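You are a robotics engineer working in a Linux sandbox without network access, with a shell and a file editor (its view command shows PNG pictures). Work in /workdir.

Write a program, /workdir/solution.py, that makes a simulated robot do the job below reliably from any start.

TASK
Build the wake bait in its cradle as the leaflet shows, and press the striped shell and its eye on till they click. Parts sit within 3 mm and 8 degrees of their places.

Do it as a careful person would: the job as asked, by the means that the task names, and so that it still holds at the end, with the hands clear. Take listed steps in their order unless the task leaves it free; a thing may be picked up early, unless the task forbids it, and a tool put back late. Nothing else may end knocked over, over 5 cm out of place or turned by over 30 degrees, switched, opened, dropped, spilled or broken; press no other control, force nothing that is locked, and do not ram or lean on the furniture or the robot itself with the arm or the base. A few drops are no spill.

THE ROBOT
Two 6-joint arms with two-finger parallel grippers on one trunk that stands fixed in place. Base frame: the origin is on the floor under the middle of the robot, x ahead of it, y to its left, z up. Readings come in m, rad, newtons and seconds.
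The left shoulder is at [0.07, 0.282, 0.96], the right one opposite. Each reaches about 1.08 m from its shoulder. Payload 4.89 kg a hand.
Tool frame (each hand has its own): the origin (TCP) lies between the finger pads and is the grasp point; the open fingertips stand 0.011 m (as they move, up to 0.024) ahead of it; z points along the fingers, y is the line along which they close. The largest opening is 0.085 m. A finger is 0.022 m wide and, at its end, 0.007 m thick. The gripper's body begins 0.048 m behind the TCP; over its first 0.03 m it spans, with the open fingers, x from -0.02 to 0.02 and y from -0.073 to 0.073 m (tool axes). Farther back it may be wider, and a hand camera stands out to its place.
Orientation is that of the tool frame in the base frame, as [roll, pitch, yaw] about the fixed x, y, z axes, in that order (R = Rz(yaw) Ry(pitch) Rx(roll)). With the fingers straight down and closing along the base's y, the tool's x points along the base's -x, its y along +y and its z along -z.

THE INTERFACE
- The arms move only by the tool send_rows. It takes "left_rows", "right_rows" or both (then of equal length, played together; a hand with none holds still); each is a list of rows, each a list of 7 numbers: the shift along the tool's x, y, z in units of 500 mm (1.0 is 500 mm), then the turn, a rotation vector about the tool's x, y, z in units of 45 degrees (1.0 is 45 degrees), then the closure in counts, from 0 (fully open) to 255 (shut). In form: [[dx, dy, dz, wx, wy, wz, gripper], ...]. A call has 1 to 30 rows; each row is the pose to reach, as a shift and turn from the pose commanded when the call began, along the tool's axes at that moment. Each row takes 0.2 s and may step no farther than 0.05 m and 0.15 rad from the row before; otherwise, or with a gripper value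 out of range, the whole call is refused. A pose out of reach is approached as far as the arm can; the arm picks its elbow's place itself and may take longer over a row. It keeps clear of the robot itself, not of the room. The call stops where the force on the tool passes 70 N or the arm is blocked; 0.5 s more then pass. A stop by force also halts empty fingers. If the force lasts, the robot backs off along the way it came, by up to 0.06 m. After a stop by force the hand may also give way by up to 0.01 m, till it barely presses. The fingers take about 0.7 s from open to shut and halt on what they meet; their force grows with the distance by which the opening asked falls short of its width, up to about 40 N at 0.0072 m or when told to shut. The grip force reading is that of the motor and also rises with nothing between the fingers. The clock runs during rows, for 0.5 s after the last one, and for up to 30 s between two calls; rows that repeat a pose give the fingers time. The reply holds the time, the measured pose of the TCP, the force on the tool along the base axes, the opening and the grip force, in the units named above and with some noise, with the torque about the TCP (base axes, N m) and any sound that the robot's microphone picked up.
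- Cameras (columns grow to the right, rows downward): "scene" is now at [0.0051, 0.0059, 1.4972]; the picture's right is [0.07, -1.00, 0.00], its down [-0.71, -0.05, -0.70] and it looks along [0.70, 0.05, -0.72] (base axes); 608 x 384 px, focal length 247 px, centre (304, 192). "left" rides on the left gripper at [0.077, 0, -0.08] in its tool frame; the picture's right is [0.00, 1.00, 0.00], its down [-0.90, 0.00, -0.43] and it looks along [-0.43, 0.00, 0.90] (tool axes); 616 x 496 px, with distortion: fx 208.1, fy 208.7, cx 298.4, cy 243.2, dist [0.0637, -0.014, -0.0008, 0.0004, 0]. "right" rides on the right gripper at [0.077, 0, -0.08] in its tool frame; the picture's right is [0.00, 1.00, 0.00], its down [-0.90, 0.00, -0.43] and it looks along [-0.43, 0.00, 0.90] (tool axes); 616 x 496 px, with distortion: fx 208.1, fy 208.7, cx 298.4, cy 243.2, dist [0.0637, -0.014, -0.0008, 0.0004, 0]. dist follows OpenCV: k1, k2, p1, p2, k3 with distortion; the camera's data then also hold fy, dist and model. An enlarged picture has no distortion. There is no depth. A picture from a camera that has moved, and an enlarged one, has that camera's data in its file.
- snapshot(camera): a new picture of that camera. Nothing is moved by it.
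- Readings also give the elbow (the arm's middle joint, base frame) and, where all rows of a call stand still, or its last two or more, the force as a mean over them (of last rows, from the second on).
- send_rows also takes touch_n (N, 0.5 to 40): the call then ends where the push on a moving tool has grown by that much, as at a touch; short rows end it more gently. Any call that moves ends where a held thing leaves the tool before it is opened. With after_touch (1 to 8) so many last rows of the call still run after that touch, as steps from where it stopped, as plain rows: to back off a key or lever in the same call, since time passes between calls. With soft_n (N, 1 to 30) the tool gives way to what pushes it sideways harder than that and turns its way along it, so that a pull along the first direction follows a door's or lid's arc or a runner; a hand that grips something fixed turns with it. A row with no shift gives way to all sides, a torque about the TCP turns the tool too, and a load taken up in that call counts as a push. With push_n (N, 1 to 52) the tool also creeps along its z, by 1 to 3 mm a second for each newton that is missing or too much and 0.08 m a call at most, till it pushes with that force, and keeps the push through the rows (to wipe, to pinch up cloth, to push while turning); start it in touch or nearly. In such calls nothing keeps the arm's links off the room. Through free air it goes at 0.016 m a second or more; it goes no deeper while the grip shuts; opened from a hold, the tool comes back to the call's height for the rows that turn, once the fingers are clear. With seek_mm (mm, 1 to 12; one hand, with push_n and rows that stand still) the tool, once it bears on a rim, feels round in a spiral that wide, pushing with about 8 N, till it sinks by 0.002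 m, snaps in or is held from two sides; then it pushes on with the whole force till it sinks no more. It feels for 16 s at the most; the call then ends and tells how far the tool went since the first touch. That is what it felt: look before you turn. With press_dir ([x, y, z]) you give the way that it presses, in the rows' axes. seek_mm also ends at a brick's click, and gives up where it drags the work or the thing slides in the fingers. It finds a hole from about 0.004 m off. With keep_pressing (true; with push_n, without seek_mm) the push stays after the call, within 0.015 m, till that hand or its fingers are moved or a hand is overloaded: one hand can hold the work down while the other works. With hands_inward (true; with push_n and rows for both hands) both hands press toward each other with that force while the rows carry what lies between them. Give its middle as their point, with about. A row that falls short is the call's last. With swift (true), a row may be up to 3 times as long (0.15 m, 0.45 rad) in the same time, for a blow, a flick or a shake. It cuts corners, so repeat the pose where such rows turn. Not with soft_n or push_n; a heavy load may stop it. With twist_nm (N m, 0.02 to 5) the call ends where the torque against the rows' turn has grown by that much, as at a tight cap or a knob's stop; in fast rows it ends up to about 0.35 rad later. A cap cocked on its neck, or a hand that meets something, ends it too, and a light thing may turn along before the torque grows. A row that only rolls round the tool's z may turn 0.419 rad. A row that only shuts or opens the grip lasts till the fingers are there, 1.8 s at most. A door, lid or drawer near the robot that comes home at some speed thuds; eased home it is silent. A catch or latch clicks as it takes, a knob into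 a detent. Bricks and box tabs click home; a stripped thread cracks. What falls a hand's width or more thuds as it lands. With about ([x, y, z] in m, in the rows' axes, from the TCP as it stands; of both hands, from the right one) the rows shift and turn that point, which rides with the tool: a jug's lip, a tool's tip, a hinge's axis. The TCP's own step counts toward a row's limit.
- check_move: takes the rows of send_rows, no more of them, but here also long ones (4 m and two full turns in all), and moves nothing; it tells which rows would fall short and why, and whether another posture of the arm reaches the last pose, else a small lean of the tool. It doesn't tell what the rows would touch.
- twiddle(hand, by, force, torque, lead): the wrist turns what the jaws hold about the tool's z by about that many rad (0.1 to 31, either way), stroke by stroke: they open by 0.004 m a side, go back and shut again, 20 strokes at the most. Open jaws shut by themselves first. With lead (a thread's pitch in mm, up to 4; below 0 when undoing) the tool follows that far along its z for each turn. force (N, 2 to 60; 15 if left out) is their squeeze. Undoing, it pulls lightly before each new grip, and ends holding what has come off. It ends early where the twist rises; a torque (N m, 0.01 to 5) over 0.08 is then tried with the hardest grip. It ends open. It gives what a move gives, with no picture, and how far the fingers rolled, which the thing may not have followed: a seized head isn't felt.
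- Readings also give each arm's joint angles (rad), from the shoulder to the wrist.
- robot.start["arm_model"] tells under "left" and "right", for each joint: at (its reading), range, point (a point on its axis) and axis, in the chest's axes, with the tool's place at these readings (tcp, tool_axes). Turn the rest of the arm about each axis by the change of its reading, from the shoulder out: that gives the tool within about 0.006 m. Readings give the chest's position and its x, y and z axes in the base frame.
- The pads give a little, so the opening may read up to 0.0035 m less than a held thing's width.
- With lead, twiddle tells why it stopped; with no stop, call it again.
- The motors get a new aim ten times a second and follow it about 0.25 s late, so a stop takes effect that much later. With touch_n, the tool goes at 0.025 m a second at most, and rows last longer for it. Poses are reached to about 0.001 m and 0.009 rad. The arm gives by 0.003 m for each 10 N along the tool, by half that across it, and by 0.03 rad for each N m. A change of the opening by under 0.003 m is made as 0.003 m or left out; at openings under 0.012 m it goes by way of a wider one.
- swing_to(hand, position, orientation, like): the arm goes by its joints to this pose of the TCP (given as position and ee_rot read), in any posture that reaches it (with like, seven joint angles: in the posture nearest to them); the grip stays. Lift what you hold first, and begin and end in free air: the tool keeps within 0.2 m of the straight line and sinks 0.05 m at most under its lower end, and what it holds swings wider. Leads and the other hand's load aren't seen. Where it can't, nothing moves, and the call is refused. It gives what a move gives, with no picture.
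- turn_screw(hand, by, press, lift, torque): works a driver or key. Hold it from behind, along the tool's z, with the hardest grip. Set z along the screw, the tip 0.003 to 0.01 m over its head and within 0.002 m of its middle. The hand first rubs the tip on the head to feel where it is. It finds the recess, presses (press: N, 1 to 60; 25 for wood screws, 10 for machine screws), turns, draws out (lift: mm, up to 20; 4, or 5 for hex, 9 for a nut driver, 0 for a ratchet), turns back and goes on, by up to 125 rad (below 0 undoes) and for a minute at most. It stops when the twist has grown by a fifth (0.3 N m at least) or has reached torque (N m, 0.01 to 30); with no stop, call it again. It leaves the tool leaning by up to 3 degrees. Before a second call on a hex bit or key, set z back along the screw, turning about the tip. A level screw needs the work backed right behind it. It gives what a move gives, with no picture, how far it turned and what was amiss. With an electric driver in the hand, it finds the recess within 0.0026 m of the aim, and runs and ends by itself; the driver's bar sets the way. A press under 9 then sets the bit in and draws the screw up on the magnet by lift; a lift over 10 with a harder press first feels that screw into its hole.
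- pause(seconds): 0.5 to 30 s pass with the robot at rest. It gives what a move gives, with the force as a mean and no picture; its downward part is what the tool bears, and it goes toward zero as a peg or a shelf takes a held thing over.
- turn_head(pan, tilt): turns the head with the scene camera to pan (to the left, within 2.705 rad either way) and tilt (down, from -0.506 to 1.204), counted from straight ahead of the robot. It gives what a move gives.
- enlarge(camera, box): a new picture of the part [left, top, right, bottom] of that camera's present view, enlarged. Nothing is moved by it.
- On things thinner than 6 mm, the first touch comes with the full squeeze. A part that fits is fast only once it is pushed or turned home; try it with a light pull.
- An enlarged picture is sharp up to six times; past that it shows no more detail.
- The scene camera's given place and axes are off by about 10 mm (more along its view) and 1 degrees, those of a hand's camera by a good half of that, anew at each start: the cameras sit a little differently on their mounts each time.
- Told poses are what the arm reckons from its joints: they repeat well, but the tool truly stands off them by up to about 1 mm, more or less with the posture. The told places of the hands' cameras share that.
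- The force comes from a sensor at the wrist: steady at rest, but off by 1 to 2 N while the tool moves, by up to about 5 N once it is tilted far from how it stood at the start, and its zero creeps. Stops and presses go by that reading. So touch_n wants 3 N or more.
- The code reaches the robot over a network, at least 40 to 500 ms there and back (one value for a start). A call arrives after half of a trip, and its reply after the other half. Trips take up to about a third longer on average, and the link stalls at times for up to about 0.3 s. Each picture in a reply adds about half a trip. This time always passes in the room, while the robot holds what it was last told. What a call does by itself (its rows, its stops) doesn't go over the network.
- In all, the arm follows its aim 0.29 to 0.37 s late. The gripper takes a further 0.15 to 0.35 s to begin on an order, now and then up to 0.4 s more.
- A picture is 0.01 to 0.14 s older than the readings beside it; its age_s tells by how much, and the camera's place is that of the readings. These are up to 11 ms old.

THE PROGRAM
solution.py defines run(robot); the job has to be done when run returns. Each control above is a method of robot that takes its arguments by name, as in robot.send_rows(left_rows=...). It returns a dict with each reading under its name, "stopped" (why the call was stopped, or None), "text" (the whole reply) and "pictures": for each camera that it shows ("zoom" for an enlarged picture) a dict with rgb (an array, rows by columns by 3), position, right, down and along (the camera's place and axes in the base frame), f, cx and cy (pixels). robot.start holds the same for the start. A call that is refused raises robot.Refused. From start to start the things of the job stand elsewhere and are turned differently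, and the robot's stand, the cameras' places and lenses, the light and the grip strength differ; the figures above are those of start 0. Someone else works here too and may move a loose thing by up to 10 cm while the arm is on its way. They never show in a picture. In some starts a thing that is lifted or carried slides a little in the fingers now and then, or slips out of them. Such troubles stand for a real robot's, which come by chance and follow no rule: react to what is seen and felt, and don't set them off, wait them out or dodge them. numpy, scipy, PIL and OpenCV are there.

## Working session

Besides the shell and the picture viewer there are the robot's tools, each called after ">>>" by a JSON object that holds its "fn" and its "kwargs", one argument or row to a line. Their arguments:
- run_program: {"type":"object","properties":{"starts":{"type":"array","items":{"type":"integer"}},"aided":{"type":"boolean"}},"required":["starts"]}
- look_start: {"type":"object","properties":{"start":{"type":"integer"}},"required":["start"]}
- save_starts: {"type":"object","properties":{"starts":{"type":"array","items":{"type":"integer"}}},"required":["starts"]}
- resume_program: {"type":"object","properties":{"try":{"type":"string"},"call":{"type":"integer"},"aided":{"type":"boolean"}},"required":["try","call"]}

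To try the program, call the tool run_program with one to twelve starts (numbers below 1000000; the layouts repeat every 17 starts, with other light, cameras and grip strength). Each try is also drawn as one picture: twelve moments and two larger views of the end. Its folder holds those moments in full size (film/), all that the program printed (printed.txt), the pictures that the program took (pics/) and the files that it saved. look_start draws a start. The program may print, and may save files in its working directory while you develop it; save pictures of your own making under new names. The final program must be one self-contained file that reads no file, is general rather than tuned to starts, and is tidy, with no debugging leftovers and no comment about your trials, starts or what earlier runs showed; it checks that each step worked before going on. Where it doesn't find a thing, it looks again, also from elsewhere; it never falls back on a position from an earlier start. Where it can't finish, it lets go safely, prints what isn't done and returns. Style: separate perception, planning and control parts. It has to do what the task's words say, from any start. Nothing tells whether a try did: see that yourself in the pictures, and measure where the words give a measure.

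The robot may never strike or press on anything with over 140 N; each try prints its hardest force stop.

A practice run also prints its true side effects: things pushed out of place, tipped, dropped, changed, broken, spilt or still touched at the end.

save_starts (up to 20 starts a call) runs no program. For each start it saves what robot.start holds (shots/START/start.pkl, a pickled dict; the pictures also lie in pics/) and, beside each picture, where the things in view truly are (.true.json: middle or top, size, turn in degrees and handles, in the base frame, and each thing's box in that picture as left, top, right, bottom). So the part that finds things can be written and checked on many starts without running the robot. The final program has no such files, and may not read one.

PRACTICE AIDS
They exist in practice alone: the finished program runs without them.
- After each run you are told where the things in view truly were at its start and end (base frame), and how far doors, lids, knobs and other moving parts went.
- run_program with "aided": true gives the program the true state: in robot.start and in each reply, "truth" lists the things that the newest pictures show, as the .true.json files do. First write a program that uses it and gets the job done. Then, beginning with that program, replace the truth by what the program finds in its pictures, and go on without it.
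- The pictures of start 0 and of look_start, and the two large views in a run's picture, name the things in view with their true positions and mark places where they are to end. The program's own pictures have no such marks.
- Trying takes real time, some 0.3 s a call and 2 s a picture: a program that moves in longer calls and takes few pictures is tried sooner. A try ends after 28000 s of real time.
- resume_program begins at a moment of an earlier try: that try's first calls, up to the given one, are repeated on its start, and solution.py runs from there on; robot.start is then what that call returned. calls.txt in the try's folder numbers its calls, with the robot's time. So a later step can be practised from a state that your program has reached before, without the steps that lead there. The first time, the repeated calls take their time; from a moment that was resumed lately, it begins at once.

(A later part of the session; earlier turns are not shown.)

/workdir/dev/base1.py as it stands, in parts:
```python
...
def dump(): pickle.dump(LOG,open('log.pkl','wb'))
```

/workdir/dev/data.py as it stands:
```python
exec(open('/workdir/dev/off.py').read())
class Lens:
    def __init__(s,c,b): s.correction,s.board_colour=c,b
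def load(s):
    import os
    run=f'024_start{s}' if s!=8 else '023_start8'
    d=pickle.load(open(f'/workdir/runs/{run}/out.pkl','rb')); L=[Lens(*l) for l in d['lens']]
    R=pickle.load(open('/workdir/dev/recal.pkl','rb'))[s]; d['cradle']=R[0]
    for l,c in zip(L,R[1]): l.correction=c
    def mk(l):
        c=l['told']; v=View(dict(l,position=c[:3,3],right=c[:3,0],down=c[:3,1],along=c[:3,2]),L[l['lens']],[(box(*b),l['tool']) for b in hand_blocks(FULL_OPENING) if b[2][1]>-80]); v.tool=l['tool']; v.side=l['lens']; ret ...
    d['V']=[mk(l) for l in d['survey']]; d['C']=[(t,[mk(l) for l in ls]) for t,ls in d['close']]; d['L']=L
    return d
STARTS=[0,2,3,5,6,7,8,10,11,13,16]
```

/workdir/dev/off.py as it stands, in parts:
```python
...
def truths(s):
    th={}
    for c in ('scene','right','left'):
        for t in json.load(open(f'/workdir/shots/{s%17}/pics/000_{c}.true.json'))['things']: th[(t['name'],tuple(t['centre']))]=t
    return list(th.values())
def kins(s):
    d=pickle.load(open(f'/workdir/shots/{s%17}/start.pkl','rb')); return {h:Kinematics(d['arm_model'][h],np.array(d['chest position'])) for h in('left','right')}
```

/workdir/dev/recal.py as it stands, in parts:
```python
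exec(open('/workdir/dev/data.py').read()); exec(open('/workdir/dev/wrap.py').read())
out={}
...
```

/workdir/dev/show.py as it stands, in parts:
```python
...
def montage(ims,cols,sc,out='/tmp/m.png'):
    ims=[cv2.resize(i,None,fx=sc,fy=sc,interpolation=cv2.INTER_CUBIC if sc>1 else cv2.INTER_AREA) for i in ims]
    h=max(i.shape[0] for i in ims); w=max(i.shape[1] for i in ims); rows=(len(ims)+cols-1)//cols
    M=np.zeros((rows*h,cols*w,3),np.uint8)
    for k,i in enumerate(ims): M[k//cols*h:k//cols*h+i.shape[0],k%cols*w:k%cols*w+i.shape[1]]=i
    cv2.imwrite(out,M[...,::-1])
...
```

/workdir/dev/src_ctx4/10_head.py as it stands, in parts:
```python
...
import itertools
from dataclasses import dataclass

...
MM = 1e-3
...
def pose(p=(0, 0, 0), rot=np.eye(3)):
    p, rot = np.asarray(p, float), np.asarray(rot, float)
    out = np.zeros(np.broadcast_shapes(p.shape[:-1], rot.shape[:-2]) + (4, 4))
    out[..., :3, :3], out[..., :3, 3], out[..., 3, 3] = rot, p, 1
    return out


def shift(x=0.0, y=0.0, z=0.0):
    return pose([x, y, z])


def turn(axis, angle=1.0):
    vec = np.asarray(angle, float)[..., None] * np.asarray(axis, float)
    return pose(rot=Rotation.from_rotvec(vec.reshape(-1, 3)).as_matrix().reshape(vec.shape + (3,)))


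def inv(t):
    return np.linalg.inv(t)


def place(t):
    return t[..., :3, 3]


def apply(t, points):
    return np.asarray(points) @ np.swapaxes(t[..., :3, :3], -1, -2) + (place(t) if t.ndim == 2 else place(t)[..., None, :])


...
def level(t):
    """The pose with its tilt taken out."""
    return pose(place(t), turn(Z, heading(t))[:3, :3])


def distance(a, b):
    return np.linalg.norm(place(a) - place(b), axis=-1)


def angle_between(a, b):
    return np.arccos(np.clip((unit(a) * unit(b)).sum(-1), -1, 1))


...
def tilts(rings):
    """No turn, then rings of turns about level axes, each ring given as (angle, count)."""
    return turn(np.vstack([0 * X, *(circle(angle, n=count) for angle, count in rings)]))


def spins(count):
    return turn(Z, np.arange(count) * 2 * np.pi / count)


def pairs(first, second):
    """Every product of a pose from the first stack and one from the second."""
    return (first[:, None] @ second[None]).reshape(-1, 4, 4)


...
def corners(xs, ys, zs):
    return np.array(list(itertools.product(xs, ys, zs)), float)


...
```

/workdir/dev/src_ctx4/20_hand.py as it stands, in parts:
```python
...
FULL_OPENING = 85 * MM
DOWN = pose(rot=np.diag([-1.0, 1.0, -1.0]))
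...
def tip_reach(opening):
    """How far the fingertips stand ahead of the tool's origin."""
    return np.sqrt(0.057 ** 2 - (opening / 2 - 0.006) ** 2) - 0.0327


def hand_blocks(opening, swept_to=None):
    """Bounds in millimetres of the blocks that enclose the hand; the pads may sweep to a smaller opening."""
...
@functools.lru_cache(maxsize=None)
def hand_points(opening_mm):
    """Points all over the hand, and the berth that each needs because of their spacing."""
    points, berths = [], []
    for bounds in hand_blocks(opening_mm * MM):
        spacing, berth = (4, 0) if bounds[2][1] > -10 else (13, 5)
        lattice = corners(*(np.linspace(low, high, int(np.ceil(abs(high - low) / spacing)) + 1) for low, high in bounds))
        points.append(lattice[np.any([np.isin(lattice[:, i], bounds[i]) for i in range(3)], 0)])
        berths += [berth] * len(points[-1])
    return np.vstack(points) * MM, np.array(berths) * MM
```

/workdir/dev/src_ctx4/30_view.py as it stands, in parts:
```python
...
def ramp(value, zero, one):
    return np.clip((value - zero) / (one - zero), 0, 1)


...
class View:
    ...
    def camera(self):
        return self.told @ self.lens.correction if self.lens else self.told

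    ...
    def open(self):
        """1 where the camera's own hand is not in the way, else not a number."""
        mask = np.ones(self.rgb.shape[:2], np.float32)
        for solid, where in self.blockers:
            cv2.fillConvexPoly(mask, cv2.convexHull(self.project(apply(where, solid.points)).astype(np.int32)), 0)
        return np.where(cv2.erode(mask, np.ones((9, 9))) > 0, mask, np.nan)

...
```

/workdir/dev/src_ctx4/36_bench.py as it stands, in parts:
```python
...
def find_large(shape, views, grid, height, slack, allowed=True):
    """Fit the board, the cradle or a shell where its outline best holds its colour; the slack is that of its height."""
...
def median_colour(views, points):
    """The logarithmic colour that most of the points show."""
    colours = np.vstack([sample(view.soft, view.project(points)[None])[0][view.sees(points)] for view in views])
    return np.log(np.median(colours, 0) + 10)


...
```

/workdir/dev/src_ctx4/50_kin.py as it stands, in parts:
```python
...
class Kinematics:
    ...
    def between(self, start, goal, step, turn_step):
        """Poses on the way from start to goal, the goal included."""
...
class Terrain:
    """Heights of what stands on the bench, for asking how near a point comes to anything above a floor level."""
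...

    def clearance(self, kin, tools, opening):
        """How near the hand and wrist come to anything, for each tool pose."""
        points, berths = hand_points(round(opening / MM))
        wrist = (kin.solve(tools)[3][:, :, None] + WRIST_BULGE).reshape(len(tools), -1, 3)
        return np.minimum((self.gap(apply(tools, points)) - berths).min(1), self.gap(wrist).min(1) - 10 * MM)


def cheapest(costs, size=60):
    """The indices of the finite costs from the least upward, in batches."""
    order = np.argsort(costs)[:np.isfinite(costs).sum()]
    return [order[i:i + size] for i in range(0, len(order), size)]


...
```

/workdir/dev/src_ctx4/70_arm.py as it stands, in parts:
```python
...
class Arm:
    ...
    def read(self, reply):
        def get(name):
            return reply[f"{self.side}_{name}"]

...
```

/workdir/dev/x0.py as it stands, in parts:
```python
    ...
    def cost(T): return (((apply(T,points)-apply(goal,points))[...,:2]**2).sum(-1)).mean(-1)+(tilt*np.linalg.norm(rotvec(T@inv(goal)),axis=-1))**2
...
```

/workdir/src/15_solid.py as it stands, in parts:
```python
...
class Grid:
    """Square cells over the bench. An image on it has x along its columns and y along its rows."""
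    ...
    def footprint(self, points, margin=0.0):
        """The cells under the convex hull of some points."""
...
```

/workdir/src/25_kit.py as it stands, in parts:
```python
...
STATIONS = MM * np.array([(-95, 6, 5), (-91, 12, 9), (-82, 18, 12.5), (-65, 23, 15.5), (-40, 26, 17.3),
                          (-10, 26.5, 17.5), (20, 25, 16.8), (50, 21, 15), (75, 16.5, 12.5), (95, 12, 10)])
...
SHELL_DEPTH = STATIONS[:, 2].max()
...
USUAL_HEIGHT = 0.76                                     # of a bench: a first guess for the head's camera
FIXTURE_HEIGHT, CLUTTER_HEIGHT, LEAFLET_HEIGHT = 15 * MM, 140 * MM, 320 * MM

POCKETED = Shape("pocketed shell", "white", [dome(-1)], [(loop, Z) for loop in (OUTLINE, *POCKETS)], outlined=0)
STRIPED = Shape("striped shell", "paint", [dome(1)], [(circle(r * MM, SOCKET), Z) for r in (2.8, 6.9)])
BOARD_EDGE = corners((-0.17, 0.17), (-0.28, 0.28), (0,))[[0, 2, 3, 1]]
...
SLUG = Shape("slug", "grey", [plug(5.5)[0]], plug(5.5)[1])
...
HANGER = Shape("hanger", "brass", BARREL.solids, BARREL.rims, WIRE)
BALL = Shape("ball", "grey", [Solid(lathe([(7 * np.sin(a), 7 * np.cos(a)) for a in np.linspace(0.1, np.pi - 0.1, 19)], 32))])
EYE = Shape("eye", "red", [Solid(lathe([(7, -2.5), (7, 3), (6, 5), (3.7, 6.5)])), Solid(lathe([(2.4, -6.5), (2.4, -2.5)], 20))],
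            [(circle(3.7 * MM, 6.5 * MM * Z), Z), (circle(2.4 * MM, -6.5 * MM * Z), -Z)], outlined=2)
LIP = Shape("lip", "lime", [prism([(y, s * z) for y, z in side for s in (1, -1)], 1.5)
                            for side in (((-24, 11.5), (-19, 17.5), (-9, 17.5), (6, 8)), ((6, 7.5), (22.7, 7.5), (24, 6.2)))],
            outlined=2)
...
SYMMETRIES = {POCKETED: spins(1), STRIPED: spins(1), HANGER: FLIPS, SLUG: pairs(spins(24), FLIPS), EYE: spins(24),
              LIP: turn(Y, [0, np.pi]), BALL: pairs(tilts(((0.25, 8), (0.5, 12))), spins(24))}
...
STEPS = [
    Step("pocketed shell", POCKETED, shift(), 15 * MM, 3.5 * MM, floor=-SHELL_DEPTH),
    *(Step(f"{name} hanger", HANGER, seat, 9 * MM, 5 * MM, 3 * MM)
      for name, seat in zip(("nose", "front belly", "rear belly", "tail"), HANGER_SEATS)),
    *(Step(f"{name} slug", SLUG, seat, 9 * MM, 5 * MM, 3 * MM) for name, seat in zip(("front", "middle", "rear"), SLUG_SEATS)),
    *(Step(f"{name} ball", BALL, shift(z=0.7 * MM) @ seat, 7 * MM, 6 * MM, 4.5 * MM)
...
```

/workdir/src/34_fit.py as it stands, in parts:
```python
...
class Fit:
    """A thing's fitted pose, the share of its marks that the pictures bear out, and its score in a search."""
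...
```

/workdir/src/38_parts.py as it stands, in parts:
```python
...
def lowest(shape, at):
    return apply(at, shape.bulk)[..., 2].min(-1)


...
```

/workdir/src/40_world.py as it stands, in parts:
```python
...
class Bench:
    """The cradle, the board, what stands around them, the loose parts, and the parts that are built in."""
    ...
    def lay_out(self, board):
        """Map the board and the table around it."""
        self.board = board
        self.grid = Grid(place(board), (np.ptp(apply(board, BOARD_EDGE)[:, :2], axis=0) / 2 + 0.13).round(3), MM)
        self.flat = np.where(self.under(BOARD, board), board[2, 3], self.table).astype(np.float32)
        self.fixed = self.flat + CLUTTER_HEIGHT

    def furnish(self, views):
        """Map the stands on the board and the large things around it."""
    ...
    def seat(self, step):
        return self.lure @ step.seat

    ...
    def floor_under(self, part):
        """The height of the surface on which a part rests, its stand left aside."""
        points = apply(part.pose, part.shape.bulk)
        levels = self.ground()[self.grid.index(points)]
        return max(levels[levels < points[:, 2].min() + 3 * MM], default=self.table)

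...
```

```bash
cd /workdir; python3 - <<'E'
def sub(path,a,b):
    s=open(path).read(); assert s.count(a)==1,(path,a,s.count(a)); open(path,'w').write(s.replace(a,b))
sub('src/20_hand.py','''def hand_points(opening_mm):
    """Points all over the hand, and the berth that each needs because of their spacing."""
    points, berths = [], []
    for bounds in hand_blocks(opening_mm * MM):''','''def hand_points(opening_mm, sweep_mm=0):
    """Points all over the hand, and the berth that each needs because of their spacing."""
    points, berths = [], []
    for bounds in hand_blocks(opening_mm * MM, (opening_mm - sweep_mm) * MM):''')
s=open('src/20_hand.py').read().rstrip('\n')+'''


def fingertips(width, opening):
    """Points on the ends of the fingers, shut to a width and opened; for arrays of both."""
    width, opening = np.broadcast_arrays(width, opening)
    edges = [(width / 2, tip_reach(width)), (opening / 2 + 3.5 * MM, tip_reach(opening)),
             (opening / 2 + 7.5 * MM, tip_reach(opening)), (width / 2 + 7.5 * MM, tip_reach(width))]
    return np.stack([np.stack([0 * y + x * MM, side * y, z], -1) for y, z in edges for side in (1, -1) for x in (-11, 0, 11)], -2)


def hand_hulls(width, opening):
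    """Lower and upper corners of four boxes that hold the hand: pads, body, wrist and camera."""
    tip, half = tip_reach(width) / MM, opening / 2 / MM + 13.5
    return MM * np.array([[(-11, -half, tip - 39), (11, half, tip)], [(-20, -73, -100), (20, 73, tip - 39)],
                          [(-56, -40, -190), (40, 40, -82)], [(60, -20, -120), (100, 20, -80)]])


'''
open('src/20_hand.py','w').write(s)
sub('src/50_kin.py','''    def clearance(self, kin, tools, opening):
        """How near the hand and wrist come to anything, for each tool pose."""
        points, berths = hand_points(round(opening / MM))''','''    def clearance(self, kin, tools, opening, sweep=0.0):
        """How near the hand and wrist come to anything, for each tool pose."""
        points, berths = hand_points(round(opening / MM), round(sweep / MM))''')
E
cat > src/55_grips.py <<'E'
# ======================================================================================
# Planning: grips
# ======================================================================================

@dataclass
class Pinch:
    """Two facing patches of a part that the pads can bear on. Measures are in millimetres and degrees."""
    frames: np.ndarray      # poses in the part's frame: the origin between the patches, y from one to the other
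    width: float
    patch: tuple            # its bounds along the frame's x and z
    enough: float           # the share of the patch that makes a sure grip
    leans: range            # of the fingers about y; at 0 they point along -z
    cost: float = 0.0
    span: float = 0.0       # what the open pads have to pass, where that is more than the width


def shell_pinches(patch, enough):
    return [Pinch(shift(x * MM) @ turn(X, roll) @ spins(2), 2 * np.interp(x * MM, *STATIONS.T[:2]) / MM, ((-6, 6), patch), enough,
                  range(-30, 31, 6), 0.025 * abs(x + 8) + 6 * abs(roll))
            for x in (-22, -8, 6, 20) for roll in (0, -0.06, 0.06)]


QUARTER, HALF, ROUND = range(0, 91, 15), range(-90, 91, 15), range(-180, 180, 15)
ENDWISE = turn(X, [np.pi / 2, -np.pi / 2])
PINCHES = {
    POCKETED: shell_pinches((-8, 0), 0.9),
    STRIPED: shell_pinches((1.5, 7), 0.85),
    SLUG: [Pinch(spins(1), 11, ((-1.5, 1.5), (-8, 8)), 0.33, HALF), Pinch(ENDWISE[:1], 18, ((-3, 3), (-3, 3)), 0.8, range(1), 0.5)],
    HANGER: [Pinch(spins(24), 10, ((-1.5, 1.5), (-8, 8)), 0.33, HALF), Pinch(ENDWISE[:1], 18, ((-3, 3), (-3, 3)), 0.8, ROUND, 0.5)],
    BALL: [Pinch(spins(1), 14, ((-1.5, 1.5), (-1.5, 1.5)), 1, range(1))],
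    EYE: [Pinch(spins(1), 14, ((-1.5, 1.5), (-2.5, 3)), 0.6, ROUND), Pinch(spins(1), 4.8, ((-1, 1), (-6.5, -2.5)), 0.5, ROUND, 0.3, 14),
          Pinch(ENDWISE, 13, ((-2, 2), (-2, 2)), 1, range(1), 1)],
    LIP: [Pinch(shift(y=-11 * MM) @ spins(4)[1::2], 3, ((-9, 9), (-15, 15)), 0.36, HALF),
          Pinch(shift(y=-14 * MM) @ ENDWISE @ turn(Y, np.pi / 2), 35, ((-4, 4), (-1.5, 1.5)), 0.5, HALF, 1),
          Pinch(shift(y=15 * MM) @ ENDWISE @ turn(Y, np.pi / 2), 15, ((-7, 7), (-1.5, 1.5)), 0.5, HALF, 1)],
}


@dataclass(eq=False)
class Grips:
    """Tool poses in a part's frame, each with the width held, the width to be passed, and a cost."""
    tools: np.ndarray
    widths: np.ndarray
    spans: np.ndarray
    costs: np.ndarray


@functools.lru_cache(maxsize=None)
def grips_of(shape):
    """All the ways to lay the pads on a shape so that they bear on a patch and snag nothing else of it."""
    sideways = (0, -3, 3, -6, 6, *range(-20, -7, 2), *range(8, 21, 2))
    pads = corners(sideways, (0,), range(-14, 13)) * MM

    def covered(points, margin):
        return (abs(points[:, 0] - pads[:, :1]) < 11 * MM + margin) & (points[:, 2] < pads[:, 2:] + margin)

    rows = []
    for pinch in PINCHES[shape]:
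        patch = corners(np.linspace(*pinch.patch[0], 9), (0,), np.linspace(*pinch.patch[1], 21)) * MM
        for lean in np.radians(pinch.leans):
            upright = turn(Y, lean) @ DOWN
            seen = apply(inv(upright), patch)
            share = covered(seen, -MM).mean(1) / pinch.enough
            beside = abs(pads[:, 0] - seen[:, 0].mean())
            costs = pinch.cost + 3 * ramp(share, 1, 0.5) ** 1.5 + 0.1 * share + 35 * beside
            for frame in pinch.frames @ upright:
                bulk = apply(inv(frame), shape.bulk)
                jutting = bulk[abs(bulk[:, 1]) > (pinch.width / 2 + 1.2) * MM]
                good = (share > 0.55) & (pads[:, 2] < seen[:, 2].max() + 3.5 * MM) & ~covered(jutting, 0.6 * MM).any(1)
                tools = frame @ pose(pads[good] - tip_reach(pinch.width * MM) * Z)
                rows.append((tools, *(np.full(good.sum(), size * MM) for size in (pinch.width, max(pinch.width, pinch.span))),
                             costs[good] + 0.4 * covered(jutting, 1.8 * MM).any(1)[good]))
    return Grips(*map(np.concatenate, zip(*rows)))


@dataclass
class Stance:
    """A hand at a part: the poses of both, and how far the pads are apart when shut and when opened."""
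    tool: np.ndarray
    part: np.ndarray
    width: float
    opening: float


def best_of(bounds, evaluate, limit=500):
    """The cheapest (cost, result) of an evaluation whose costs never lie under the bounds."""
    best = np.inf, None
    for i in np.argsort(bounds)[:limit]:
        if bounds[i] + 0.03 >= best[0]:
            break
        best = min(best, evaluate(i), key=lambda each: each[0])
    return best


def tightness(gap, least, ample):
    """A cost that grows from 0 at an ample gap to 1 at the least one, and is infinite beyond."""
    return np.where(gap < least, np.inf, ramp(gap, ample, least) ** 2)


class Stances:
    """What it costs one hand to hold a part at a given place, for each of some grips.

    Spares are the amounts by which the pads may open. The part may be held higher by up to the drop.
    Tool poses near the shunned ones cost more.
    """

    STEEPEST = 0.76

    def __init__(self, kin, terrain, shape, at, grips, spares, drop=0.0, shunned=()):
        self.kin, self.terrain, self.grips, self.spares = kin, terrain, grips, spares
        parts = at @ SYMMETRIES[shape]
        self.rows, columns = np.nonzero(-grips.tools[:, :3, 2] @ parts[:, 2, :3].T > np.cos(self.STEEPEST))
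        tools = parts[columns] @ grips.tools[self.rows]
        tips = apply(tools, fingertips(grips.widths[self.rows], grips.spans[self.rows] + min(spares)))
        height = tips[..., 2].min(1) - terrain.floor
        lift = np.clip(1.8 * MM - height, 0, drop)
        raised = pose(lift[:, None] * Z)
        self.tools, self.parts = raised @ tools, raised @ parts[columns]
        room = np.minimum(kin.room(self.tools), kin.room(shift(z=0.035) @ self.tools))
        lean, camera_low = angle_between(tools[:, :3, 2], -Z), (-tools[:, 2, 0]).clip(0)
        self.costs = (1.5 * lean ** 2 + 0.3 * lean + 2 * camera_low ** 2 + 3 * abs(tools[:, 2, 1]) * (shape is not BALL) + 150 * lift
                      + 0.6 * tightness(room, 2 * MM, 20 * MM) + 0.6 * tightness(height + lift, 0.6 * MM, 2.2 * MM))
        for tool in shunned:
            self.costs += 1.5 * (distance(tools, tool) < 0.03) * ramp(np.linalg.norm(tools - tool, axis=(1, 2)), 0.9, 0.2)
        possible = np.isfinite(self.costs)
        crowding = 2 * tightness(terrain.gap(tips[possible] + lift[possible, None, None] * Z).min(1), 0.4 * MM, 5 * MM)
        self.bounds = np.full(len(grips.costs), np.inf)
        np.minimum.at(self.bounds, self.rows[possible], self.costs[possible] + crowding)
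        self.best = functools.lru_cache(maxsize=None)(self.best)

    def best(self, grip):
        """The cost of a grip with the whole hand taken into account, and its best stance."""
        options, best = np.flatnonzero((self.rows == grip) & np.isfinite(self.costs)), (np.inf, None)
        for spare in self.spares if len(options) else ():
            width, opening = self.grips.widths[grip], self.grips.spans[grip] + spare
            gaps = self.terrain.clearance(self.kin, self.tools[options], opening, opening - width)
            costs = self.costs[options] + 2 * tightness(gaps, 0.4 * MM, 5 * MM) + 100 * (max(self.spares) - spare)
            if costs.min() < best[0]:
                i = options[costs.argmin()]
                best = costs.min(), Stance(self.tools[i], self.parts[i], width, opening)
        return best


E
cat > src/58_routes.py <<'E'
# ======================================================================================
# Planning: how a part gets to its seat
# ======================================================================================

TAKING_SPARES, LEAVING_SPARES = (11 * MM, 6 * MM), (4 * MM,)
HANDOVER_SPARE, HANDOVER_COST = 10 * MM, 2.0


@dataclass
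class Handover:
    """The stances of the giving and the taking hand."""
    giver: Stance
    taker: Stance


@dataclass
class Route:
    """Which hand takes a part and how; then either how it puts it in, or how it passes it to the other, or neither."""
    hand: int
    pick: Stance = None
    put: Stance = None
    handover: Handover = None


class InHand:
    """Stands in for the stances at the start of a route when the part is held already."""

    def __init__(self, held, width):
        self.grips = Grips(inv(held)[None], np.array([width]), np.array([width]), np.zeros(1))
        self.bounds = np.zeros(1)

    def best(self, grip):
        return 0.0, None


def box_gap(first, second, relative):
    """A lower bound on the distance between two boxes, for poses of the second in the frame of the first."""
    def one_way(own, other, at):
        middle = at[..., :3, :3] @ other.mean(0) + place(at) - own.mean(0)
        return (abs(middle) - abs(at[..., :3, :3]) @ np.ptp(other, axis=0) / 2 - np.ptp(own, axis=0) / 2).max(-1)

    return np.maximum(one_way(first, second, relative), one_way(second, first, inv(relative)))


def plan_meeting(kins, homes, terrain, above, hands):
    """The pose of a part, over a point, at which both hands (left first, given in the part's frame) can reach it."""
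    rings = [(angle, round(18 * np.sin(angle))) for angle in np.arange(1, 9) * np.pi / 9]
    parts = pairs(pose(above + corners((0, -0.05), (0,), (0.11, 0.16, 0.22))), pairs(tilts(rings), spins(24)))
    tools = [parts @ hand.tool for hand in hands]
    backed = [each @ shift(z=-0.07) for each in tools]
    room = np.min([kin.room(each) for kin, *poses in zip(kins, tools, backed) for each in poses], 0)
    left, right = (each[:, :3, :3] for each in tools)
    costs = (tightness(room, 8 * MM, 30 * MM) + 4 * parts[:, 2, 3] + np.maximum(left[:, 2, 2], right[:, 2, 2])
             + 0.6 * (left[:, 1, 2] - right[:, 1, 2]) - 0.2 * (left[:, 2, 0] + right[:, 2, 0]))
    for batch in cheapest(costs)[:25]:
        gaps = [terrain.clearance(kin, each[batch], FULL_OPENING) for kin, *poses in zip(kins, tools, backed) for each in poses]
        for i in batch[np.min(gaps, 0) > 16 * MM]:
            if all(kin.room(kin.between(home, each[i], 0.02, 0.06)).min() > 4 * MM for kin, home, each in zip(kins, homes, backed)):
                return parts[i]
    return None


class Planner:
    """Plans for the two arms on the bench as it is known."""

    def __init__(self, kins, homes, bench):
        self.kins, self.homes, self.bench = kins, homes, bench
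        self.shunned, self.known = [], (None, None)

    def terrain(self, floor=None, without=None):
        heights = self.bench.heights(without)
        if floor is not None:
            return Terrain(self.bench.grid, heights, floor)
        if not np.array_equal(heights, self.known[0]):
            self.known = heights, Terrain(self.bench.grid, heights, self.bench.table - 0.01)
        return self.known[1]

    def from_bench(self, part, step):
        """The cost and the route for a loose part. Where no route leads to its seat, one that only lifts it."""
        terrain, grips = self.terrain(self.bench.floor_under(part), part), grips_of(part.shape)
        starts = {hand: Stances(kin, terrain, part.shape, part.pose, grips, TAKING_SPARES, 0, self.shunned)
                  for hand, kin in enumerate(self.kins)}
        lifts = [best_of(start.bounds + grips.costs, lambda i: (start.best(i)[0] + grips.costs[i], Route(hand, start.best(i)[1])))
                 for hand, start in starts.items()]
        lift_cost, lift = min(lifts, key=lambda each: each[0])
        return min(self.onward(starts, step, part), (lift_cost + 12, lift), key=lambda each: each[0])

    def from_hand(self, hand, held, width, step):
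        """The route for a part that is held, or None."""
        return self.onward({hand: InHand(held, width)}, step)[1]

    def onward(self, starts, step, part=None):
        terrain = self.terrain(self.bench.lure[2, 3] + step.floor, part)
        best = np.inf, None

        @functools.lru_cache(maxsize=None)
        def puts(hand, grips):
            return Stances(self.kins[hand], terrain, step.shape, self.bench.seat(step), grips, LEAVING_SPARES, step.drop, self.shunned)

        for hand, start in starts.items():
            end, costs = puts(hand, start.grips), start.grips.costs
            direct = best_of(costs + start.bounds + end.bounds, lambda i: (
                costs[i] + start.best(i)[0] + end.best(i)[0], Route(hand, start.best(i)[1], end.best(i)[1])))
            best = min(best, direct, key=lambda each: each[0])
        for hand, start in starts.items():
            if best[0] > HANDOVER_COST + 1 + (start.bounds + start.grips.costs).min():
                best = min(best, self.passed_on(hand, start, puts(1 - hand, grips_of(step.shape)), step.shape), key=lambda each: each[0])
        return best

    def passed_on(self, hand, start, end, shape):
        """The best route in which one hand passes the part to the other."""
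        grips = end.grips
        chosen = np.argsort(grips.costs + end.bounds)[:120]
        end_costs = np.array([grips.costs[i] + end.best(i)[0] for i in chosen])
        chosen, end_costs = chosen[np.isfinite(end_costs)], end_costs[np.isfinite(end_costs)]
        if not len(chosen):
            return np.inf, None
        symmetries = SYMMETRIES[shape][np.arange(len(SYMMETRIES[shape])) % 6 < 2]
        takers, end_costs = pairs(symmetries, grips.tools[chosen]), np.tile(end_costs, len(symmetries))
        width = grips.widths[chosen[0]]
        taking = Stance(None, None, width, grips.spans[chosen[0]] + HANDOVER_SPARE)
        taker_hulls = hand_hulls(width, taking.opening)

        def fitting(i, boxes):
            """For each taking grip, its cost beside giving grip i, judged by the first boxes of both hands."""
            relative = inv(start.grips.tools[i]) @ takers
            costs = np.where(relative[:, 2, 2] < 0.3, end_costs - 0.3 * (1 - relative[:, 2, 2]) + 0.6, np.inf)
            hulls = hand_hulls(start.grips.widths[i], start.grips.widths[i] + HANDOVER_SPARE)
            for a, b in itertools.product(range(boxes), repeat=2):
                open_ = np.isfinite(costs)
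                gap = box_gap(hulls[a], taker_hulls[b], relative[open_])
                costs[open_] += 1.5 * tightness(gap, 0.7 * MM, 4 * MM) if a == b == 0 else tightness(gap, 4 * MM, 8 * MM)
            return costs

        def evaluate(i):
            costs = HANDOVER_COST + start.grips.costs[i] + start.best(i)[0] + fitting(i, 4)
            for j in np.concatenate(cheapest(costs, 1)[:3] or [np.zeros(0, int)]):
                giver = Stance(start.grips.tools[i], None, start.grips.widths[i], start.grips.widths[i] + HANDOVER_SPARE)
                hands = [giver, replace(taking, tool=takers[j])]
                above = np.r_[self.bench.board[0, 3] - 0.06, 0, self.bench.table]
                part = plan_meeting(self.kins, self.homes, self.terrain(), above, hands[::1 - 2 * hand])
                if part is not None:
                    handover = Handover(*(replace(each, tool=part @ each.tool, part=part) for each in hands))
                    return costs[j], Route(hand, start.best(i)[1], handover=handover)
            return np.inf, None

        bounds = HANDOVER_COST + start.grips.costs + start.bounds
        order = np.argsort(bounds)
        bounds[order[900:]] = np.inf
        for i in np.flatnonzero(np.isfinite(bounds)):
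            bounds[i] += fitting(i, 1).min()
        return best_of(bounds, evaluate, 150)


E
sed -i 's/^from dataclasses import dataclass/from dataclasses import dataclass, replace/' src/10_head.py
cat > dev/benches.py <<'E'
exec(open('/workdir/dev/data.py').read())
NAME={HANGER:'hanger',SLUG:'slug',BALL:'ball',EYE:'eye',LIP:'lip'}; SH={v:k for k,v in NAME.items()}
HOMES=[pose([0.42,s*0.45,1.08])@DOWN for s in(1,-1)]
def tbench(s):
    """bench from truth, with the stands drawn as they are"""
    T=truths(s); g=lambda n:[t for t in T if n in t['name']]
    c=g('cradle')[0]; b=Bench(shift(*c['centre'][:2],0.7645)@turn(Z,np.radians(c['yaw'])))
    bl=min(t['centre'] for t in g('rattle')); o=np.array([bl[0]+0.125,bl[1]-0.18]); b.lay_out(shift(*o,0.7485))
    b.fixed=b.flat.copy()
    def put(x,y,hx,hy,h): m=b.grid.footprint(corners((x-hx,x+hx),(y-hy,y+hy),(0,))+[*o,0]); b.fixed[m]=b.flat[m]+h
    put(-0.076,0.24,0.066,0.016,0.015); put(-0.066,-0.245,0.029,0.009,0.015); put(0.012,-0.245,0.009,0.009,0.015)
    for x,y in((-0.126,-0.166),(-0.076,-0.166),(-0.026,-0.166),(-0.126,-0.229)): put(x,y,0.012,0.012,0.015)
    put(-0.03,0.44,0.17,0.124,0.14); put(0,-0.45,0.13,0.125,0.14); put(0.3,0.1,0.09,0.25,0.32)
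    for t in T:
        n=t['name']; c=np.array(t['centre']); yaw=np.radians(t.get('yaw') or 0); R=turn(Z,yaw); tilt=np.radians(t.get('tilt') or 0)
        if 'pocketed' in n: b.add(Fit(POCKETED,shift(*c[:2],0.7665)@R,1))
        if 'striped' in n: b.add(Fit(STRIPED,shift(*c[:2],0.7485)@R,1))
        if 'ball' in n: b.add(Fit(BALL,pose(c),1))
        if 'lip' in n: b.add(Fit(LIP,pose(c)@R,1))
        if 'eye' in n: b.add(Fit(EYE,pose(c-[0,0,.0005])@R@turn(X,tilt),1))
        if 'slug' in n: b.add(Fit(SLUG,pose(c)@R@turn(X,tilt),1))
        if 'hanger' in n: b.add(Fit(HANGER,pose(c)@R@(turn(X,tilt) if tilt>1 else turn(Y,-tilt))@shift(-0.012),1))
    import os
    if os.path.exists(f'/workdir/dev/close{s}.pkl'):
        for n,P in pickle.load(open(f'/workdir/dev/close{s}.pkl','rb')):
            k=[p for p in b.loose if p.shape is SH[n] and distance(p.pose,P)<0.02]
            if k: k[0].pose=P
    for p in b.loose:
        if p.shape in(SLUG,HANGER,EYE):
            h=lowest(p.shape,p.pose)-b.floor_under(p)
            if h<0.004: p.pose=shift(z=-h)@p.pose
    return b
def say(r):
    if r is None or r.pick is None: return 'NONE'
    L=lambda st:'lean %d/%d o%d'%(np.degrees(np.arcsin(st.tool[2,0])),np.degrees(np.arcsin(st.tool[2,1])),st.opening*1e3)
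    h=place(inv(r.pick.tool)@r.pick.part)*1e3; 
    t='LR'[r.hand]+' '+L(r.pick)+' u%.0f v%.0f'%(h[0],tip_reach(r.pick.width)*1e3-h[2])
    if r.put: t+=' put '+L(r.put)
    elif r.handover: t+=' HANDOVER %d z%.2f'%(np.degrees(angle_between(r.handover.giver.tool[:3,2],r.handover.taker.tool[:3,2])),r.handover.giver.part[2,3])
    else: t+=' LIFT'
    return t
E
cat > /tmp/p.py <<'E'
exec(open('/workdir/dev/benches.py').read())
for sh in PINCHES: t0=time.time(); print(sh.name,len(grips_of(sh).costs),'%.1f'%(time.time()-t0),end='; ')
print()
for s in map(int,sys.argv[1:]):
    b=tbench(s); K=list(kins(s).values()); P=Planner(K,HOMES,b)
    for st in STEPS:
        t0=time.time(); part=[p for p in b.loose if p.shape is st.shape][0]; c,r=P.from_bench(part,st)
        print(s,st.name,(place(part.pose)*1e3).round(),'t%d'%np.degrees(angle_between(part.pose[:3,2],Z)),'%.2f'%c,say(r),'%.1fs'%(time.time()-t0),flush=True)
        b.loose.remove(part); b.built.append(st)
E
(python3 /tmp/p.py 0 > /tmp/o1 2>&1 &  python3 /tmp/p.py 3 > /tmp/o2 2>&1; wait); cat /tmp/o1 /tmp/o2
```

```text
pocketed shell 13752 0.1; striped shell 12984 0.1; slug 1508 0.0; hanger 16876 0.1; ball 21 0.0; eye 1272 0.0; lip 7828 0.0; 
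0 pocketed shell [891. 155. 766.] t0 0.11 L lean 0/0 o63 u8 v9 put lean 0/0 o56 0.5s
0 nose hanger [ 899. -181.  758.] t1 0.18 R lean 0/1 o20 u-0 v-2 put lean 0/0 o14 0.3s
0 front belly hanger [885. -35. 758.] t0 0.30 R lean 0/0 o20 u-0 v-2 put lean 0/0 o14 0.3s
0 rear belly hanger [976. 101. 749.] t2 3.03 L lean -28/-1 o20 u10 v-1 put lean -29/0 o14 0.3s
0 tail hanger [ 646. -160.  758.] t0 0.83 L lean 0/0 o20 u-8 v-2 put lean 0/0 o14 0.3s
0 front slug [742. 315. 749.] t0 inf NONE 3.0s
0 middle slug [694. 329. 746.] t90 inf NONE 0.9s
0 rear slug [749. 242. 758.] t0 inf NONE 1.9s
0 middle ball [742. 315. 749.] t0 2.02 L lean -28/0 o25 u8 v3 put lean 0/0 o18 2.9s
0 front ball [671. 205. 768.] t1 1.63 L lean 0/-1 o25 u-8 v3 put lean 0/0 o18 1.1s
0 rear ball [693. 328. 745.] t0 inf NONE 1.1s
0 diving lip [ 730. -219.  768.] t0 0.12 R lean 0/0 o13 u-11 v-2 put lean 0/0 o7 0.3s
0 striped shell [726.  94. 748.] t0 0.45 L lean 0/0 o63 u-8 v-1 put lean 0/0 o56 0.2s
0 eye [ 860. -221.  755.] t0 0.48 R lean 0/0 o25 u0 v2 put lean 0/0 o18 0.3s
pocketed shell 13752 0.1; striped shell 12984 0.1; slug 1508 0.0; hanger 16876 0.1; ball 21 0.0; eye 1272 0.0; lip 7828 0.0; 
3 pocketed shell [885. 127. 766.] t0 0.11 L lean 0/0 o63 u-8 v9 put lean 0/0 o56 0.3s
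3 nose hanger [607.  41. 745.] t89 13.43 L lean 0/0 o29 u-6 v3 LIFT 57.5s
3 front belly hanger [951.   8. 758.] t0 2.09 L lean 30/0 o20 u-10 v-1 put lean 29/0 o14 0.2s
3 rear belly hanger [ 801. -138.  754.] t89 13.96 R lean 0/1 o20 u14 v3 LIFT 31.1s
3 tail hanger [ 825. -270.  747.] t90 16.80 R lean -28/11 o20 u3 v-1 LIFT 0.3s
3 front slug [773. 313. 749.] t1 inf NONE 2.9s
3 middle slug [611. 226. 746.] t90 inf NONE 0.6s
3 rear slug [630. 271. 758.] t0 inf NONE 4.4s
3 middle ball [775. 314. 749.] t0 2.04 L lean -28/0 o25 u8 v3 put lean 0/0 o18 2.6s
3 front ball [670. 204. 768.] t1 1.63 L lean 1/0 o25 u-8 v3 put lean 0/0 o18 1.3s
3 rear ball [612. 227. 746.] t0 1.62 L lean 0/0 o25 u-8 v3 put lean 0/0 o18 0.3s
3 diving lip [ 731. -221.  768.] t0 0.12 R lean 0/0 o13 u-11 v-3 put lean 0/0 o7 0.2s
3 striped shell [ 867. -122.  748.] t0 0.45 R lean 0/0 o63 u-8 v-1 put lean 0/0 o56 0.2s
3 eye [ 727. -248.  755.] t0 1.44 R lean -14/0 o25 u8 v1 put lean -14/0 o18 0.7s
```

```bash
cd /workdir; sed -i "s/if 'ball' in n:/if 'rattle' in n:/" dev/benches.py; sed -i 's/^QUARTER, HALF, ROUND = .*/HALF, ROUND = range(-90, 91, 10), range(-180, 180, 10)/' src/55_grips.py
cat > /tmp/q.py <<'E'
exec(open('/workdir/dev/benches.py').read())
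b=tbench(3); K=list(kins(3).values()); P=Planner(K,HOMES,b)
g=Stance(DOWN@shift(z=-0.028),None,.01,.02); t=Stance(turn(Y,np.pi/2)@DOWN@shift(z=-0.03),None,.01,.02)
terrain=P.terrain(); above=np.r_[b.board[0,3]-0.06,0,b.table]; hands=[g,t]; kins_=K
rings = [(angle, round(18 * np.sin(angle))) for angle in np.arange(1, 9) * np.pi / 9]
parts = pairs(pose(above + corners((0, -0.05), (0,), (0.11, 0.16, 0.22))), pairs(tilts(rings), spins(24)))
tools = [parts @ hand.tool for hand in hands]
backed = [each @ shift(z=-0.07) for each in tools]
room = np.min([kin.room(each) for kin, *poses in zip(K, tools, backed) for each in poses], 0)
print(len(parts),(room>0.008).sum(),(room>0.03).sum())
ok=np.flatnonzero(room>0.008)
gaps = np.min([terrain.clearance(kin, each[ok], FULL_OPENING) for kin, *poses in zip(K, tools, backed) for each in poses],0)
print(np.histogram(gaps*1e3))
t0=time.time(); print(plan_meeting(K,HOMES,terrain,above,hands),time.time()-t0)
E
python3 /tmp/q.py
```

```text
15120 1463 373
(array([1002,   26,    9,    0,    0,   14,    2,    9,    2,  399]), array([-10. ,  -7.4,  -4.8,  -2.2,   0.4,   3. ,   5.6,   8.2,  10.8,  13.4,  16. ]))
None 0.6101722717285156
```

```bash
cd /workdir; sed -i 's/np.min(gaps, 0) > 16 \* MM/np.min(gaps, 0) > 15 * MM/; s/(0.11, 0.16, 0.22)/(0.12, 0.18, 0.25)/' src/58_routes.py
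(python3 /tmp/p.py 0 1 2 4 5 6 7 8 9 > /tmp/o1 2>&1 &  python3 /tmp/p.py 3 10 11 12 13 14 15 16 > /tmp/o2 2>&1; wait); cat /tmp/o1 /tmp/o2 | awk '{c=0; for(i=1;i<=NF;i++) if($i ~ /^t[0-9]+$/) c=$(i+1); if (c>1.7||c=="inf"||c==0) print}'
```

```text
pocketed shell 13752 0.1; striped shell 12984 0.1; slug 2204 0.0; hanger 24974 0.1; ball 21 0.0; eye 1877 0.0; lip 11506 0.0; 
0 rear belly hanger [976. 101. 749.] t2 3.03 L lean -28/-1 o20 u10 v-1 put lean -29/0 o14 0.4s
0 front slug [742. 315. 749.] t0 2.65 L lean 40/0 o22 u-10 v-1 put lean 40/0 o15 6.6s
0 middle slug [694. 329. 746.] t90 7.42 L lean 40/1 o22 u-3 v-2 HANDOVER 130 z0.86 2.1s
0 rear slug [749. 242. 758.] t0 2.65 L lean 0/0 o17 u-8 v-2 put lean 0/0 o15 1.6s
1 front slug [682. 314. 749.] t0 2.66 L lean 40/0 o22 u-10 v-1 put lean 40/0 o15 5.8s
2 middle slug [751. 302. 758.] t0 1.72 L lean -20/0 o22 u8 v-2 put lean -19/0 o15 3.8s
2 rear slug [845. 294. 758.] t0 1.75 L lean -20/0 o22 u6 v-2 put lean -19/0 o15 3.4s
2 striped shell [ 948. -120.  748.] t0 1.87 R lean 6/0 o63 u19 v-4 put lean 6/0 o56 0.2s
4 tail hanger [ 724. -178.  758.] t9 2.50 L lean 20/2 o20 u-10 v-1 put lean 29/0 o14 0.7s
4 striped shell [958. -95. 748.] t0 inf NONE 0.2s
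5 nose hanger [ 772. -201.  758.] t0 1.92 L lean -20/0 o20 u10 v-1 put lean -19/0 o14 1.7s
5 striped shell [941. -35. 748.] t0 inf NONE 0.2s
5 eye [ 727. -129.  756.] t89 12.28 L lean 0/0 o25 u-3 v2 LIFT 0.5s
6 rear belly hanger [ 799. -138.  754.] t91 inf NONE 0.2s
6 striped shell [941. -85. 748.] t0 3.42 R lean 11/0 o61 u14 v-6 put lean 12/0 o54 0.2s
7 nose hanger [602. -26. 745.] t90 4.44 L lean 0/-1 o20 u-14 v3 HANDOVER 90 z0.86 0.5s
7 front slug [602. 296. 746.] t90 7.56 R lean 39/-2 o17 u-3 v-2 HANDOVER 130 z0.86 2.8s
7 rear slug [846. 311. 749.] t0 2.83 L lean 40/0 o22 u-12 v-0 put lean 40/0 o15 4.5s
8 front belly hanger [799. -39. 758.] t10 3.09 L lean 10/1 o20 u-6 v-2 put lean 0/0 o14 0.4s
8 rear belly hanger [995. -38. 758.] t0 2.22 R lean 29/0 o20 u-10 v-1 put lean 29/0 o14 0.3s
8 front slug [801. 421. 746.] t89 14.98 L lean -29/-5 o22 u6 v1 LIFT 0.8s
8 rear slug [838. 425. 746.] t89 7.18 L lean 40/0 o22 u-3 v-1 HANDOVER 110 z0.86 1.2s
8 striped shell [941.  15. 748.] t0 inf NONE 0.2s
9 rear slug [861. 368. 746.] t89 7.80 L lean -30/0 o22 u10 v4 HANDOVER 89 z0.86 1.6s
9 striped shell [941. -35. 748.] t0 inf NONE 0.2s
pocketed shell 13752 0.1; striped shell 12984 0.1; slug 2204 0.0; hanger 24974 0.1; ball 21 0.0; eye 1877 0.0; lip 11506 0.0; 
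3 nose hanger [607.  41. 745.] t89 5.02 L lean 0/0 o16 u14 v3 HANDOVER 89 z0.86 2.4s
3 front belly hanger [951.   8. 758.] t0 1.73 L lean -19/0 o20 u8 v-2 put lean -19/0 o14 0.3s
3 rear belly hanger [ 801. -138.  754.] t89 4.37 R lean 0/1 o20 u14 v3 HANDOVER 90 z0.86 0.5s
3 tail hanger [ 825. -270.  747.] t90 16.80 R lean -28/11 o20 u3 v-1 LIFT 0.5s
3 front slug [773. 313. 749.] t1 2.78 L lean 30/-1 o22 u-10 v-2 put lean 29/0 o15 6.2s
3 middle slug [611. 226. 746.] t90 3.22 L lean 0/2 o22 u-12 v3 HANDOVER 90 z0.86 1.2s
3 eye [ 727. -248.  755.] t0 2.02 R lean -19/0 o25 u8 v1 put lean -19/0 o18 1.2s
Traceback (most recent call last):
  File "/tmp/p.py", line 7, in <module>
    t0=time.time(); part=[p for p in b.loose if p.shape is st.shape][0]; c,r=P.from_bench(part,st)
                         ~~~~~~~~~~~~~~~~~~~~~~~~~~~~~~~~~~~~~~~~~~~^^^
IndexError: list index out of range
```

```bash
cd /workdir; python3 - <<'E'
def sub(path,a,b):
    s=open(path).read(); assert s.count(a)==1,(path,a,s.count(a)); open(path,'w').write(s.replace(a,b))
sub('src/55_grips.py','''Pinch(ENDWISE[:1], 18, ((-3, 3), (-3, 3)), 0.8, ROUND, 0.5)],''','''Pinch(ENDWISE[:1], 18, ((-3, 3), (-3, 3)), 0.8, ROUND, 0.5),
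             Pinch(shift(24 * MM) @ ENDWISE[:1], 1.6, ((-4, 4), (-4, 4)), 0.75, ROUND, 0.5)],''')
sub('src/55_grips.py','Pinch(spins(1), 4.8, ((-1, 1), (-6.5, -2.5)), 0.5, ROUND, 0.3, 14)','Pinch(shift(z=-4.4 * MM)[None], 4.8, ((-1, 1), (-2.1, 1.9)), 0.5, ROUND, 0.3, 14)')
sub('src/55_grips.py','''0.85),
    SLUG''','''0.7),
    SLUG''')
sub('src/25_kit.py','15 * MM, 140 * MM, 320 * MM','15 * MM, 100 * MM, 320 * MM')
E
sed -i 's/0.124,0.14)/0.124,0.10)/; s/0.125,0.14)/0.125,0.10)/' dev/benches.py
sed -i 's/t0=time.time(); part=\[p for p in b.loose if p.shape is st.shape\]\[0\]; c,r/if not [p for p in b.loose if p.shape is st.shape]: continue\n        t0=time.time(); part=[p for p in b.loose if p.shape is st.shape][0]; c,r/' /tmp/p.py
(python3 /tmp/p.py 0 1 2 4 5 6 7 8 9 > /tmp/o1 2>&1 &  python3 /tmp/p.py 3 10 11 12 13 14 15 16 > /tmp/o2 2>&1; wait); cat /tmp/o1 /tmp/o2 | awk '{c=0; for(i=1;i<=NF;i++) if($i ~ /^t[0-9]+$/) c=$(i+1); if (c>2||c=="inf"||c==0) print}'
```

```text
pocketed shell 13752 0.1; striped shell 15624 0.1; slug 2204 0.0; hanger 26592 0.1; ball 21 0.0; eye 1910 0.0; lip 11506 0.0; 
0 rear belly hanger [976. 101. 749.] t2 3.03 L lean -28/-1 o20 u10 v-1 put lean -29/0 o14 0.5s
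0 middle slug [694. 329. 746.] t90 7.42 L lean 40/1 o22 u-3 v-2 HANDOVER 130 z0.86 2.4s
0 rear slug [749. 242. 758.] t0 2.65 L lean 0/0 o17 u8 v-2 put lean 0/0 o15 1.5s
4 tail hanger [ 724. -178.  758.] t9 2.50 L lean 20/2 o20 u-10 v-1 put lean 29/0 o14 0.9s
4 striped shell [958. -95. 748.] t0 inf NONE 0.2s
5 striped shell [941. -35. 748.] t0 4.23 R lean 24/0 o62 u-3 v-4 put lean 24/0 o55 0.3s
5 eye [ 727. -129.  756.] t89 12.28 L lean 0/0 o25 u-3 v2 LIFT 0.6s
6 rear belly hanger [ 799. -138.  754.] t91 3.45 L lean 22/1 o12 u-8 v-19 HANDOVER 90 z0.86 0.6s
6 striped shell [941. -85. 748.] t0 2.53 R lean 11/0 o61 u14 v-6 put lean 12/0 o54 0.2s
7 nose hanger [602. -26. 745.] t90 4.44 L lean 0/-1 o20 u-14 v3 HANDOVER 90 z0.86 7.0s
7 front slug [602. 296. 746.] t90 7.56 R lean 39/-2 o17 u-3 v-2 HANDOVER 130 z0.86 3.4s
8 front belly hanger [799. -39. 758.] t10 3.09 L lean 10/1 o20 u-6 v-2 put lean 0/0 o14 0.5s
8 rear belly hanger [995. -38. 758.] t0 2.05 R lean 29/0 o20 u-10 v-2 put lean 29/0 o14 0.3s
8 front slug [801. 421. 746.] t89 13.68 L lean 19/5 o22 u-3 v-0 LIFT 0.9s
8 rear slug [838. 425. 746.] t89 7.18 L lean 40/0 o22 u-3 v-1 HANDOVER 110 z0.86 1.1s
8 striped shell [941.  15. 748.] t0 inf NONE 0.2s
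9 rear slug [861. 368. 746.] t89 7.18 L lean 20/0 o22 u-10 v3 HANDOVER 89 z0.86 1.7s
9 striped shell [941. -35. 748.] t0 4.22 R lean 24/0 o62 u-3 v-4 put lean 24/0 o55 0.2s
pocketed shell 13752 0.1; striped shell 15624 0.1; slug 2204 0.0; hanger 26592 0.1; ball 21 0.0; eye 1910 0.0; lip 11506 0.0; 
3 nose hanger [607.  41. 745.] t89 3.29 L lean 0/0 o12 u-24 v3 HANDOVER 90 z0.86 0.7s
3 rear belly hanger [ 801. -138.  754.] t89 3.65 L lean 1/0 o12 u-27 v3 HANDOVER 90 z0.86 0.8s
3 tail hanger [ 825. -270.  747.] t90 15.14 R lean 19/-11 o20 u-3 v0 LIFT 0.4s
3 middle slug [611. 226. 746.] t90 3.22 L lean 0/2 o22 u-12 v3 HANDOVER 90 z0.86 1.1s
10 eye [ 666. -123.  755.] t179 5.83 L lean 29/0 o25 u-12 v-3 HANDOVER 150 z0.92 32.5s
11 tail hanger [ 828. -221.  745.] t89 inf NONE 1.0s
13 striped shell [916. -62. 748.] t0 2.50 R lean 0/3 o63 u-8 v-3 put lean 0/3 o56 0.2s
13 eye [ 870. -281.  747.] t179 7.17 R lean 39/0 o25 u-13 v-2 HANDOVER 140 z0.92 12.5s
14 front slug [608. 269. 746.] t89 3.30 L lean 0/0 o22 u-12 v3 HANDOVER 90 z0.86 2.5s
14 striped shell [ 938. -111.  748.] t0 4.30 R lean 24/0 o61 u10 v-10 put lean 24/0 o54 0.3s
15 nose hanger [ 608. -198.  745.] t89 3.33 L lean 0/0 o12 u-24 v3 HANDOVER 90 z0.86 0.6s
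15 tail hanger [ 616. -231.  753.] t89 3.39 L lean 0/0 o12 u-27 v3 HANDOVER 90 z0.86 0.7s
15 front ball [721. 205. 767.] t0 2.19 L lean 0/0 o25 u-8 v3 put lean 0/0 o18 2.4s
15 rear ball [771. 205. 767.] t0 2.19 L lean 0/0 o25 u8 v3 put lean 0/0 o18 1.1s
16 pocketed shell [991. 155. 766.] t0 2.63 L lean 29/-3 o63 u7 v5 put lean 29/-3 o56 0.2s
16 front belly hanger [ 788. -128.  758.] t0 2.53 R lean 0/0 o16 u-8 v-2 put lean 0/0 o14 0.4s
16 rear belly hanger [ 885. -228.  758.] t15 2.10 R lean 4/0 o16 u-6 v-2 put lean 19/0 o14 0.8s
16 striped shell [1033. -142.  748.] t0 inf NONE 0.2s
```

```bash
cd /workdir; cat > dev/mkbench.py <<'E'
exec(open('/workdir/dev/benches.py').read())
B=pickle.load(open('/workdir/dev/boards.pkl','rb'))
for s in map(int,sys.argv[1:]):
    d=load(s); b=Bench(d['cradle']); V=d['V']; b.lay_out(level(B[s]))
    pts=apply(b.board,corners(np.linspace(-.16,.16,17),np.linspace(-.27,.27,28),(0,)))
    for l in d['L']: l.board_colour=median_colour([v for v in V if v.lens is l],pts)
    g=Grid(place(b.board),(0.3,0.41),3*MM); L=[]
    for sh,h in((POCKETED,SHELL_DEPTH),(STRIPED,4*MM)):
        b.add(find_large(sh,V,g,b.board[2,3]+h,3,g.footprint(apply(b.board,BOARD_EDGE),0.04)))
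    b.furnish(V)
    for n,P in pickle.load(open(f'/workdir/dev/close{s}.pkl','rb')):
        if n!='ball' and all(distance(P,p.pose)>.005 for p in b.loose): b.add(Fit(SH[n],P,1))
    for t in truths(s):
        if 'rattle' in t['name']: b.add(Fit(BALL,pose(t['centre']),1))
    pickle.dump((b.cradle,b.board,b.fixed,[(p.shape.name,p.pose) for p in b.loose]),open(f'/workdir/dev/bench{s}.pkl','wb'))
E
cat >> dev/benches.py <<'E'
def dbench(s):
    c,bo,fx,L=pickle.load(open(f'/workdir/dev/bench{s}.pkl','rb')); b=Bench(c); b.lay_out(bo); b.fixed=fx; S={x.name:x for x in PINCHES}
    b.loose=[Fit(S[n],P,1) for n,P in L]; return b
def hmap(b):
    h=b.heights()-b.table; im=cv2.applyColorMap((np.sqrt(h.clip(0,.12)/.12)*255).astype(np.uint8),cv2.COLORMAP_TURBO)[...,::-1]
    return np.ascontiguousarray(im.transpose(1,0,2)[::-1,::-1])
E
(python3 dev/mkbench.py 0 2 3 5 6 7 & python3 dev/mkbench.py 8 10 11 13 16; wait); cat > /tmp/c.py <<'E'
exec(open('/workdir/dev/benches.py').read())
montage([hmap(dbench(s)) for s in (0,3,6,8,11,13)],2,0.9)
E
python3 /tmp/c.py
```

```text
(no output)
```

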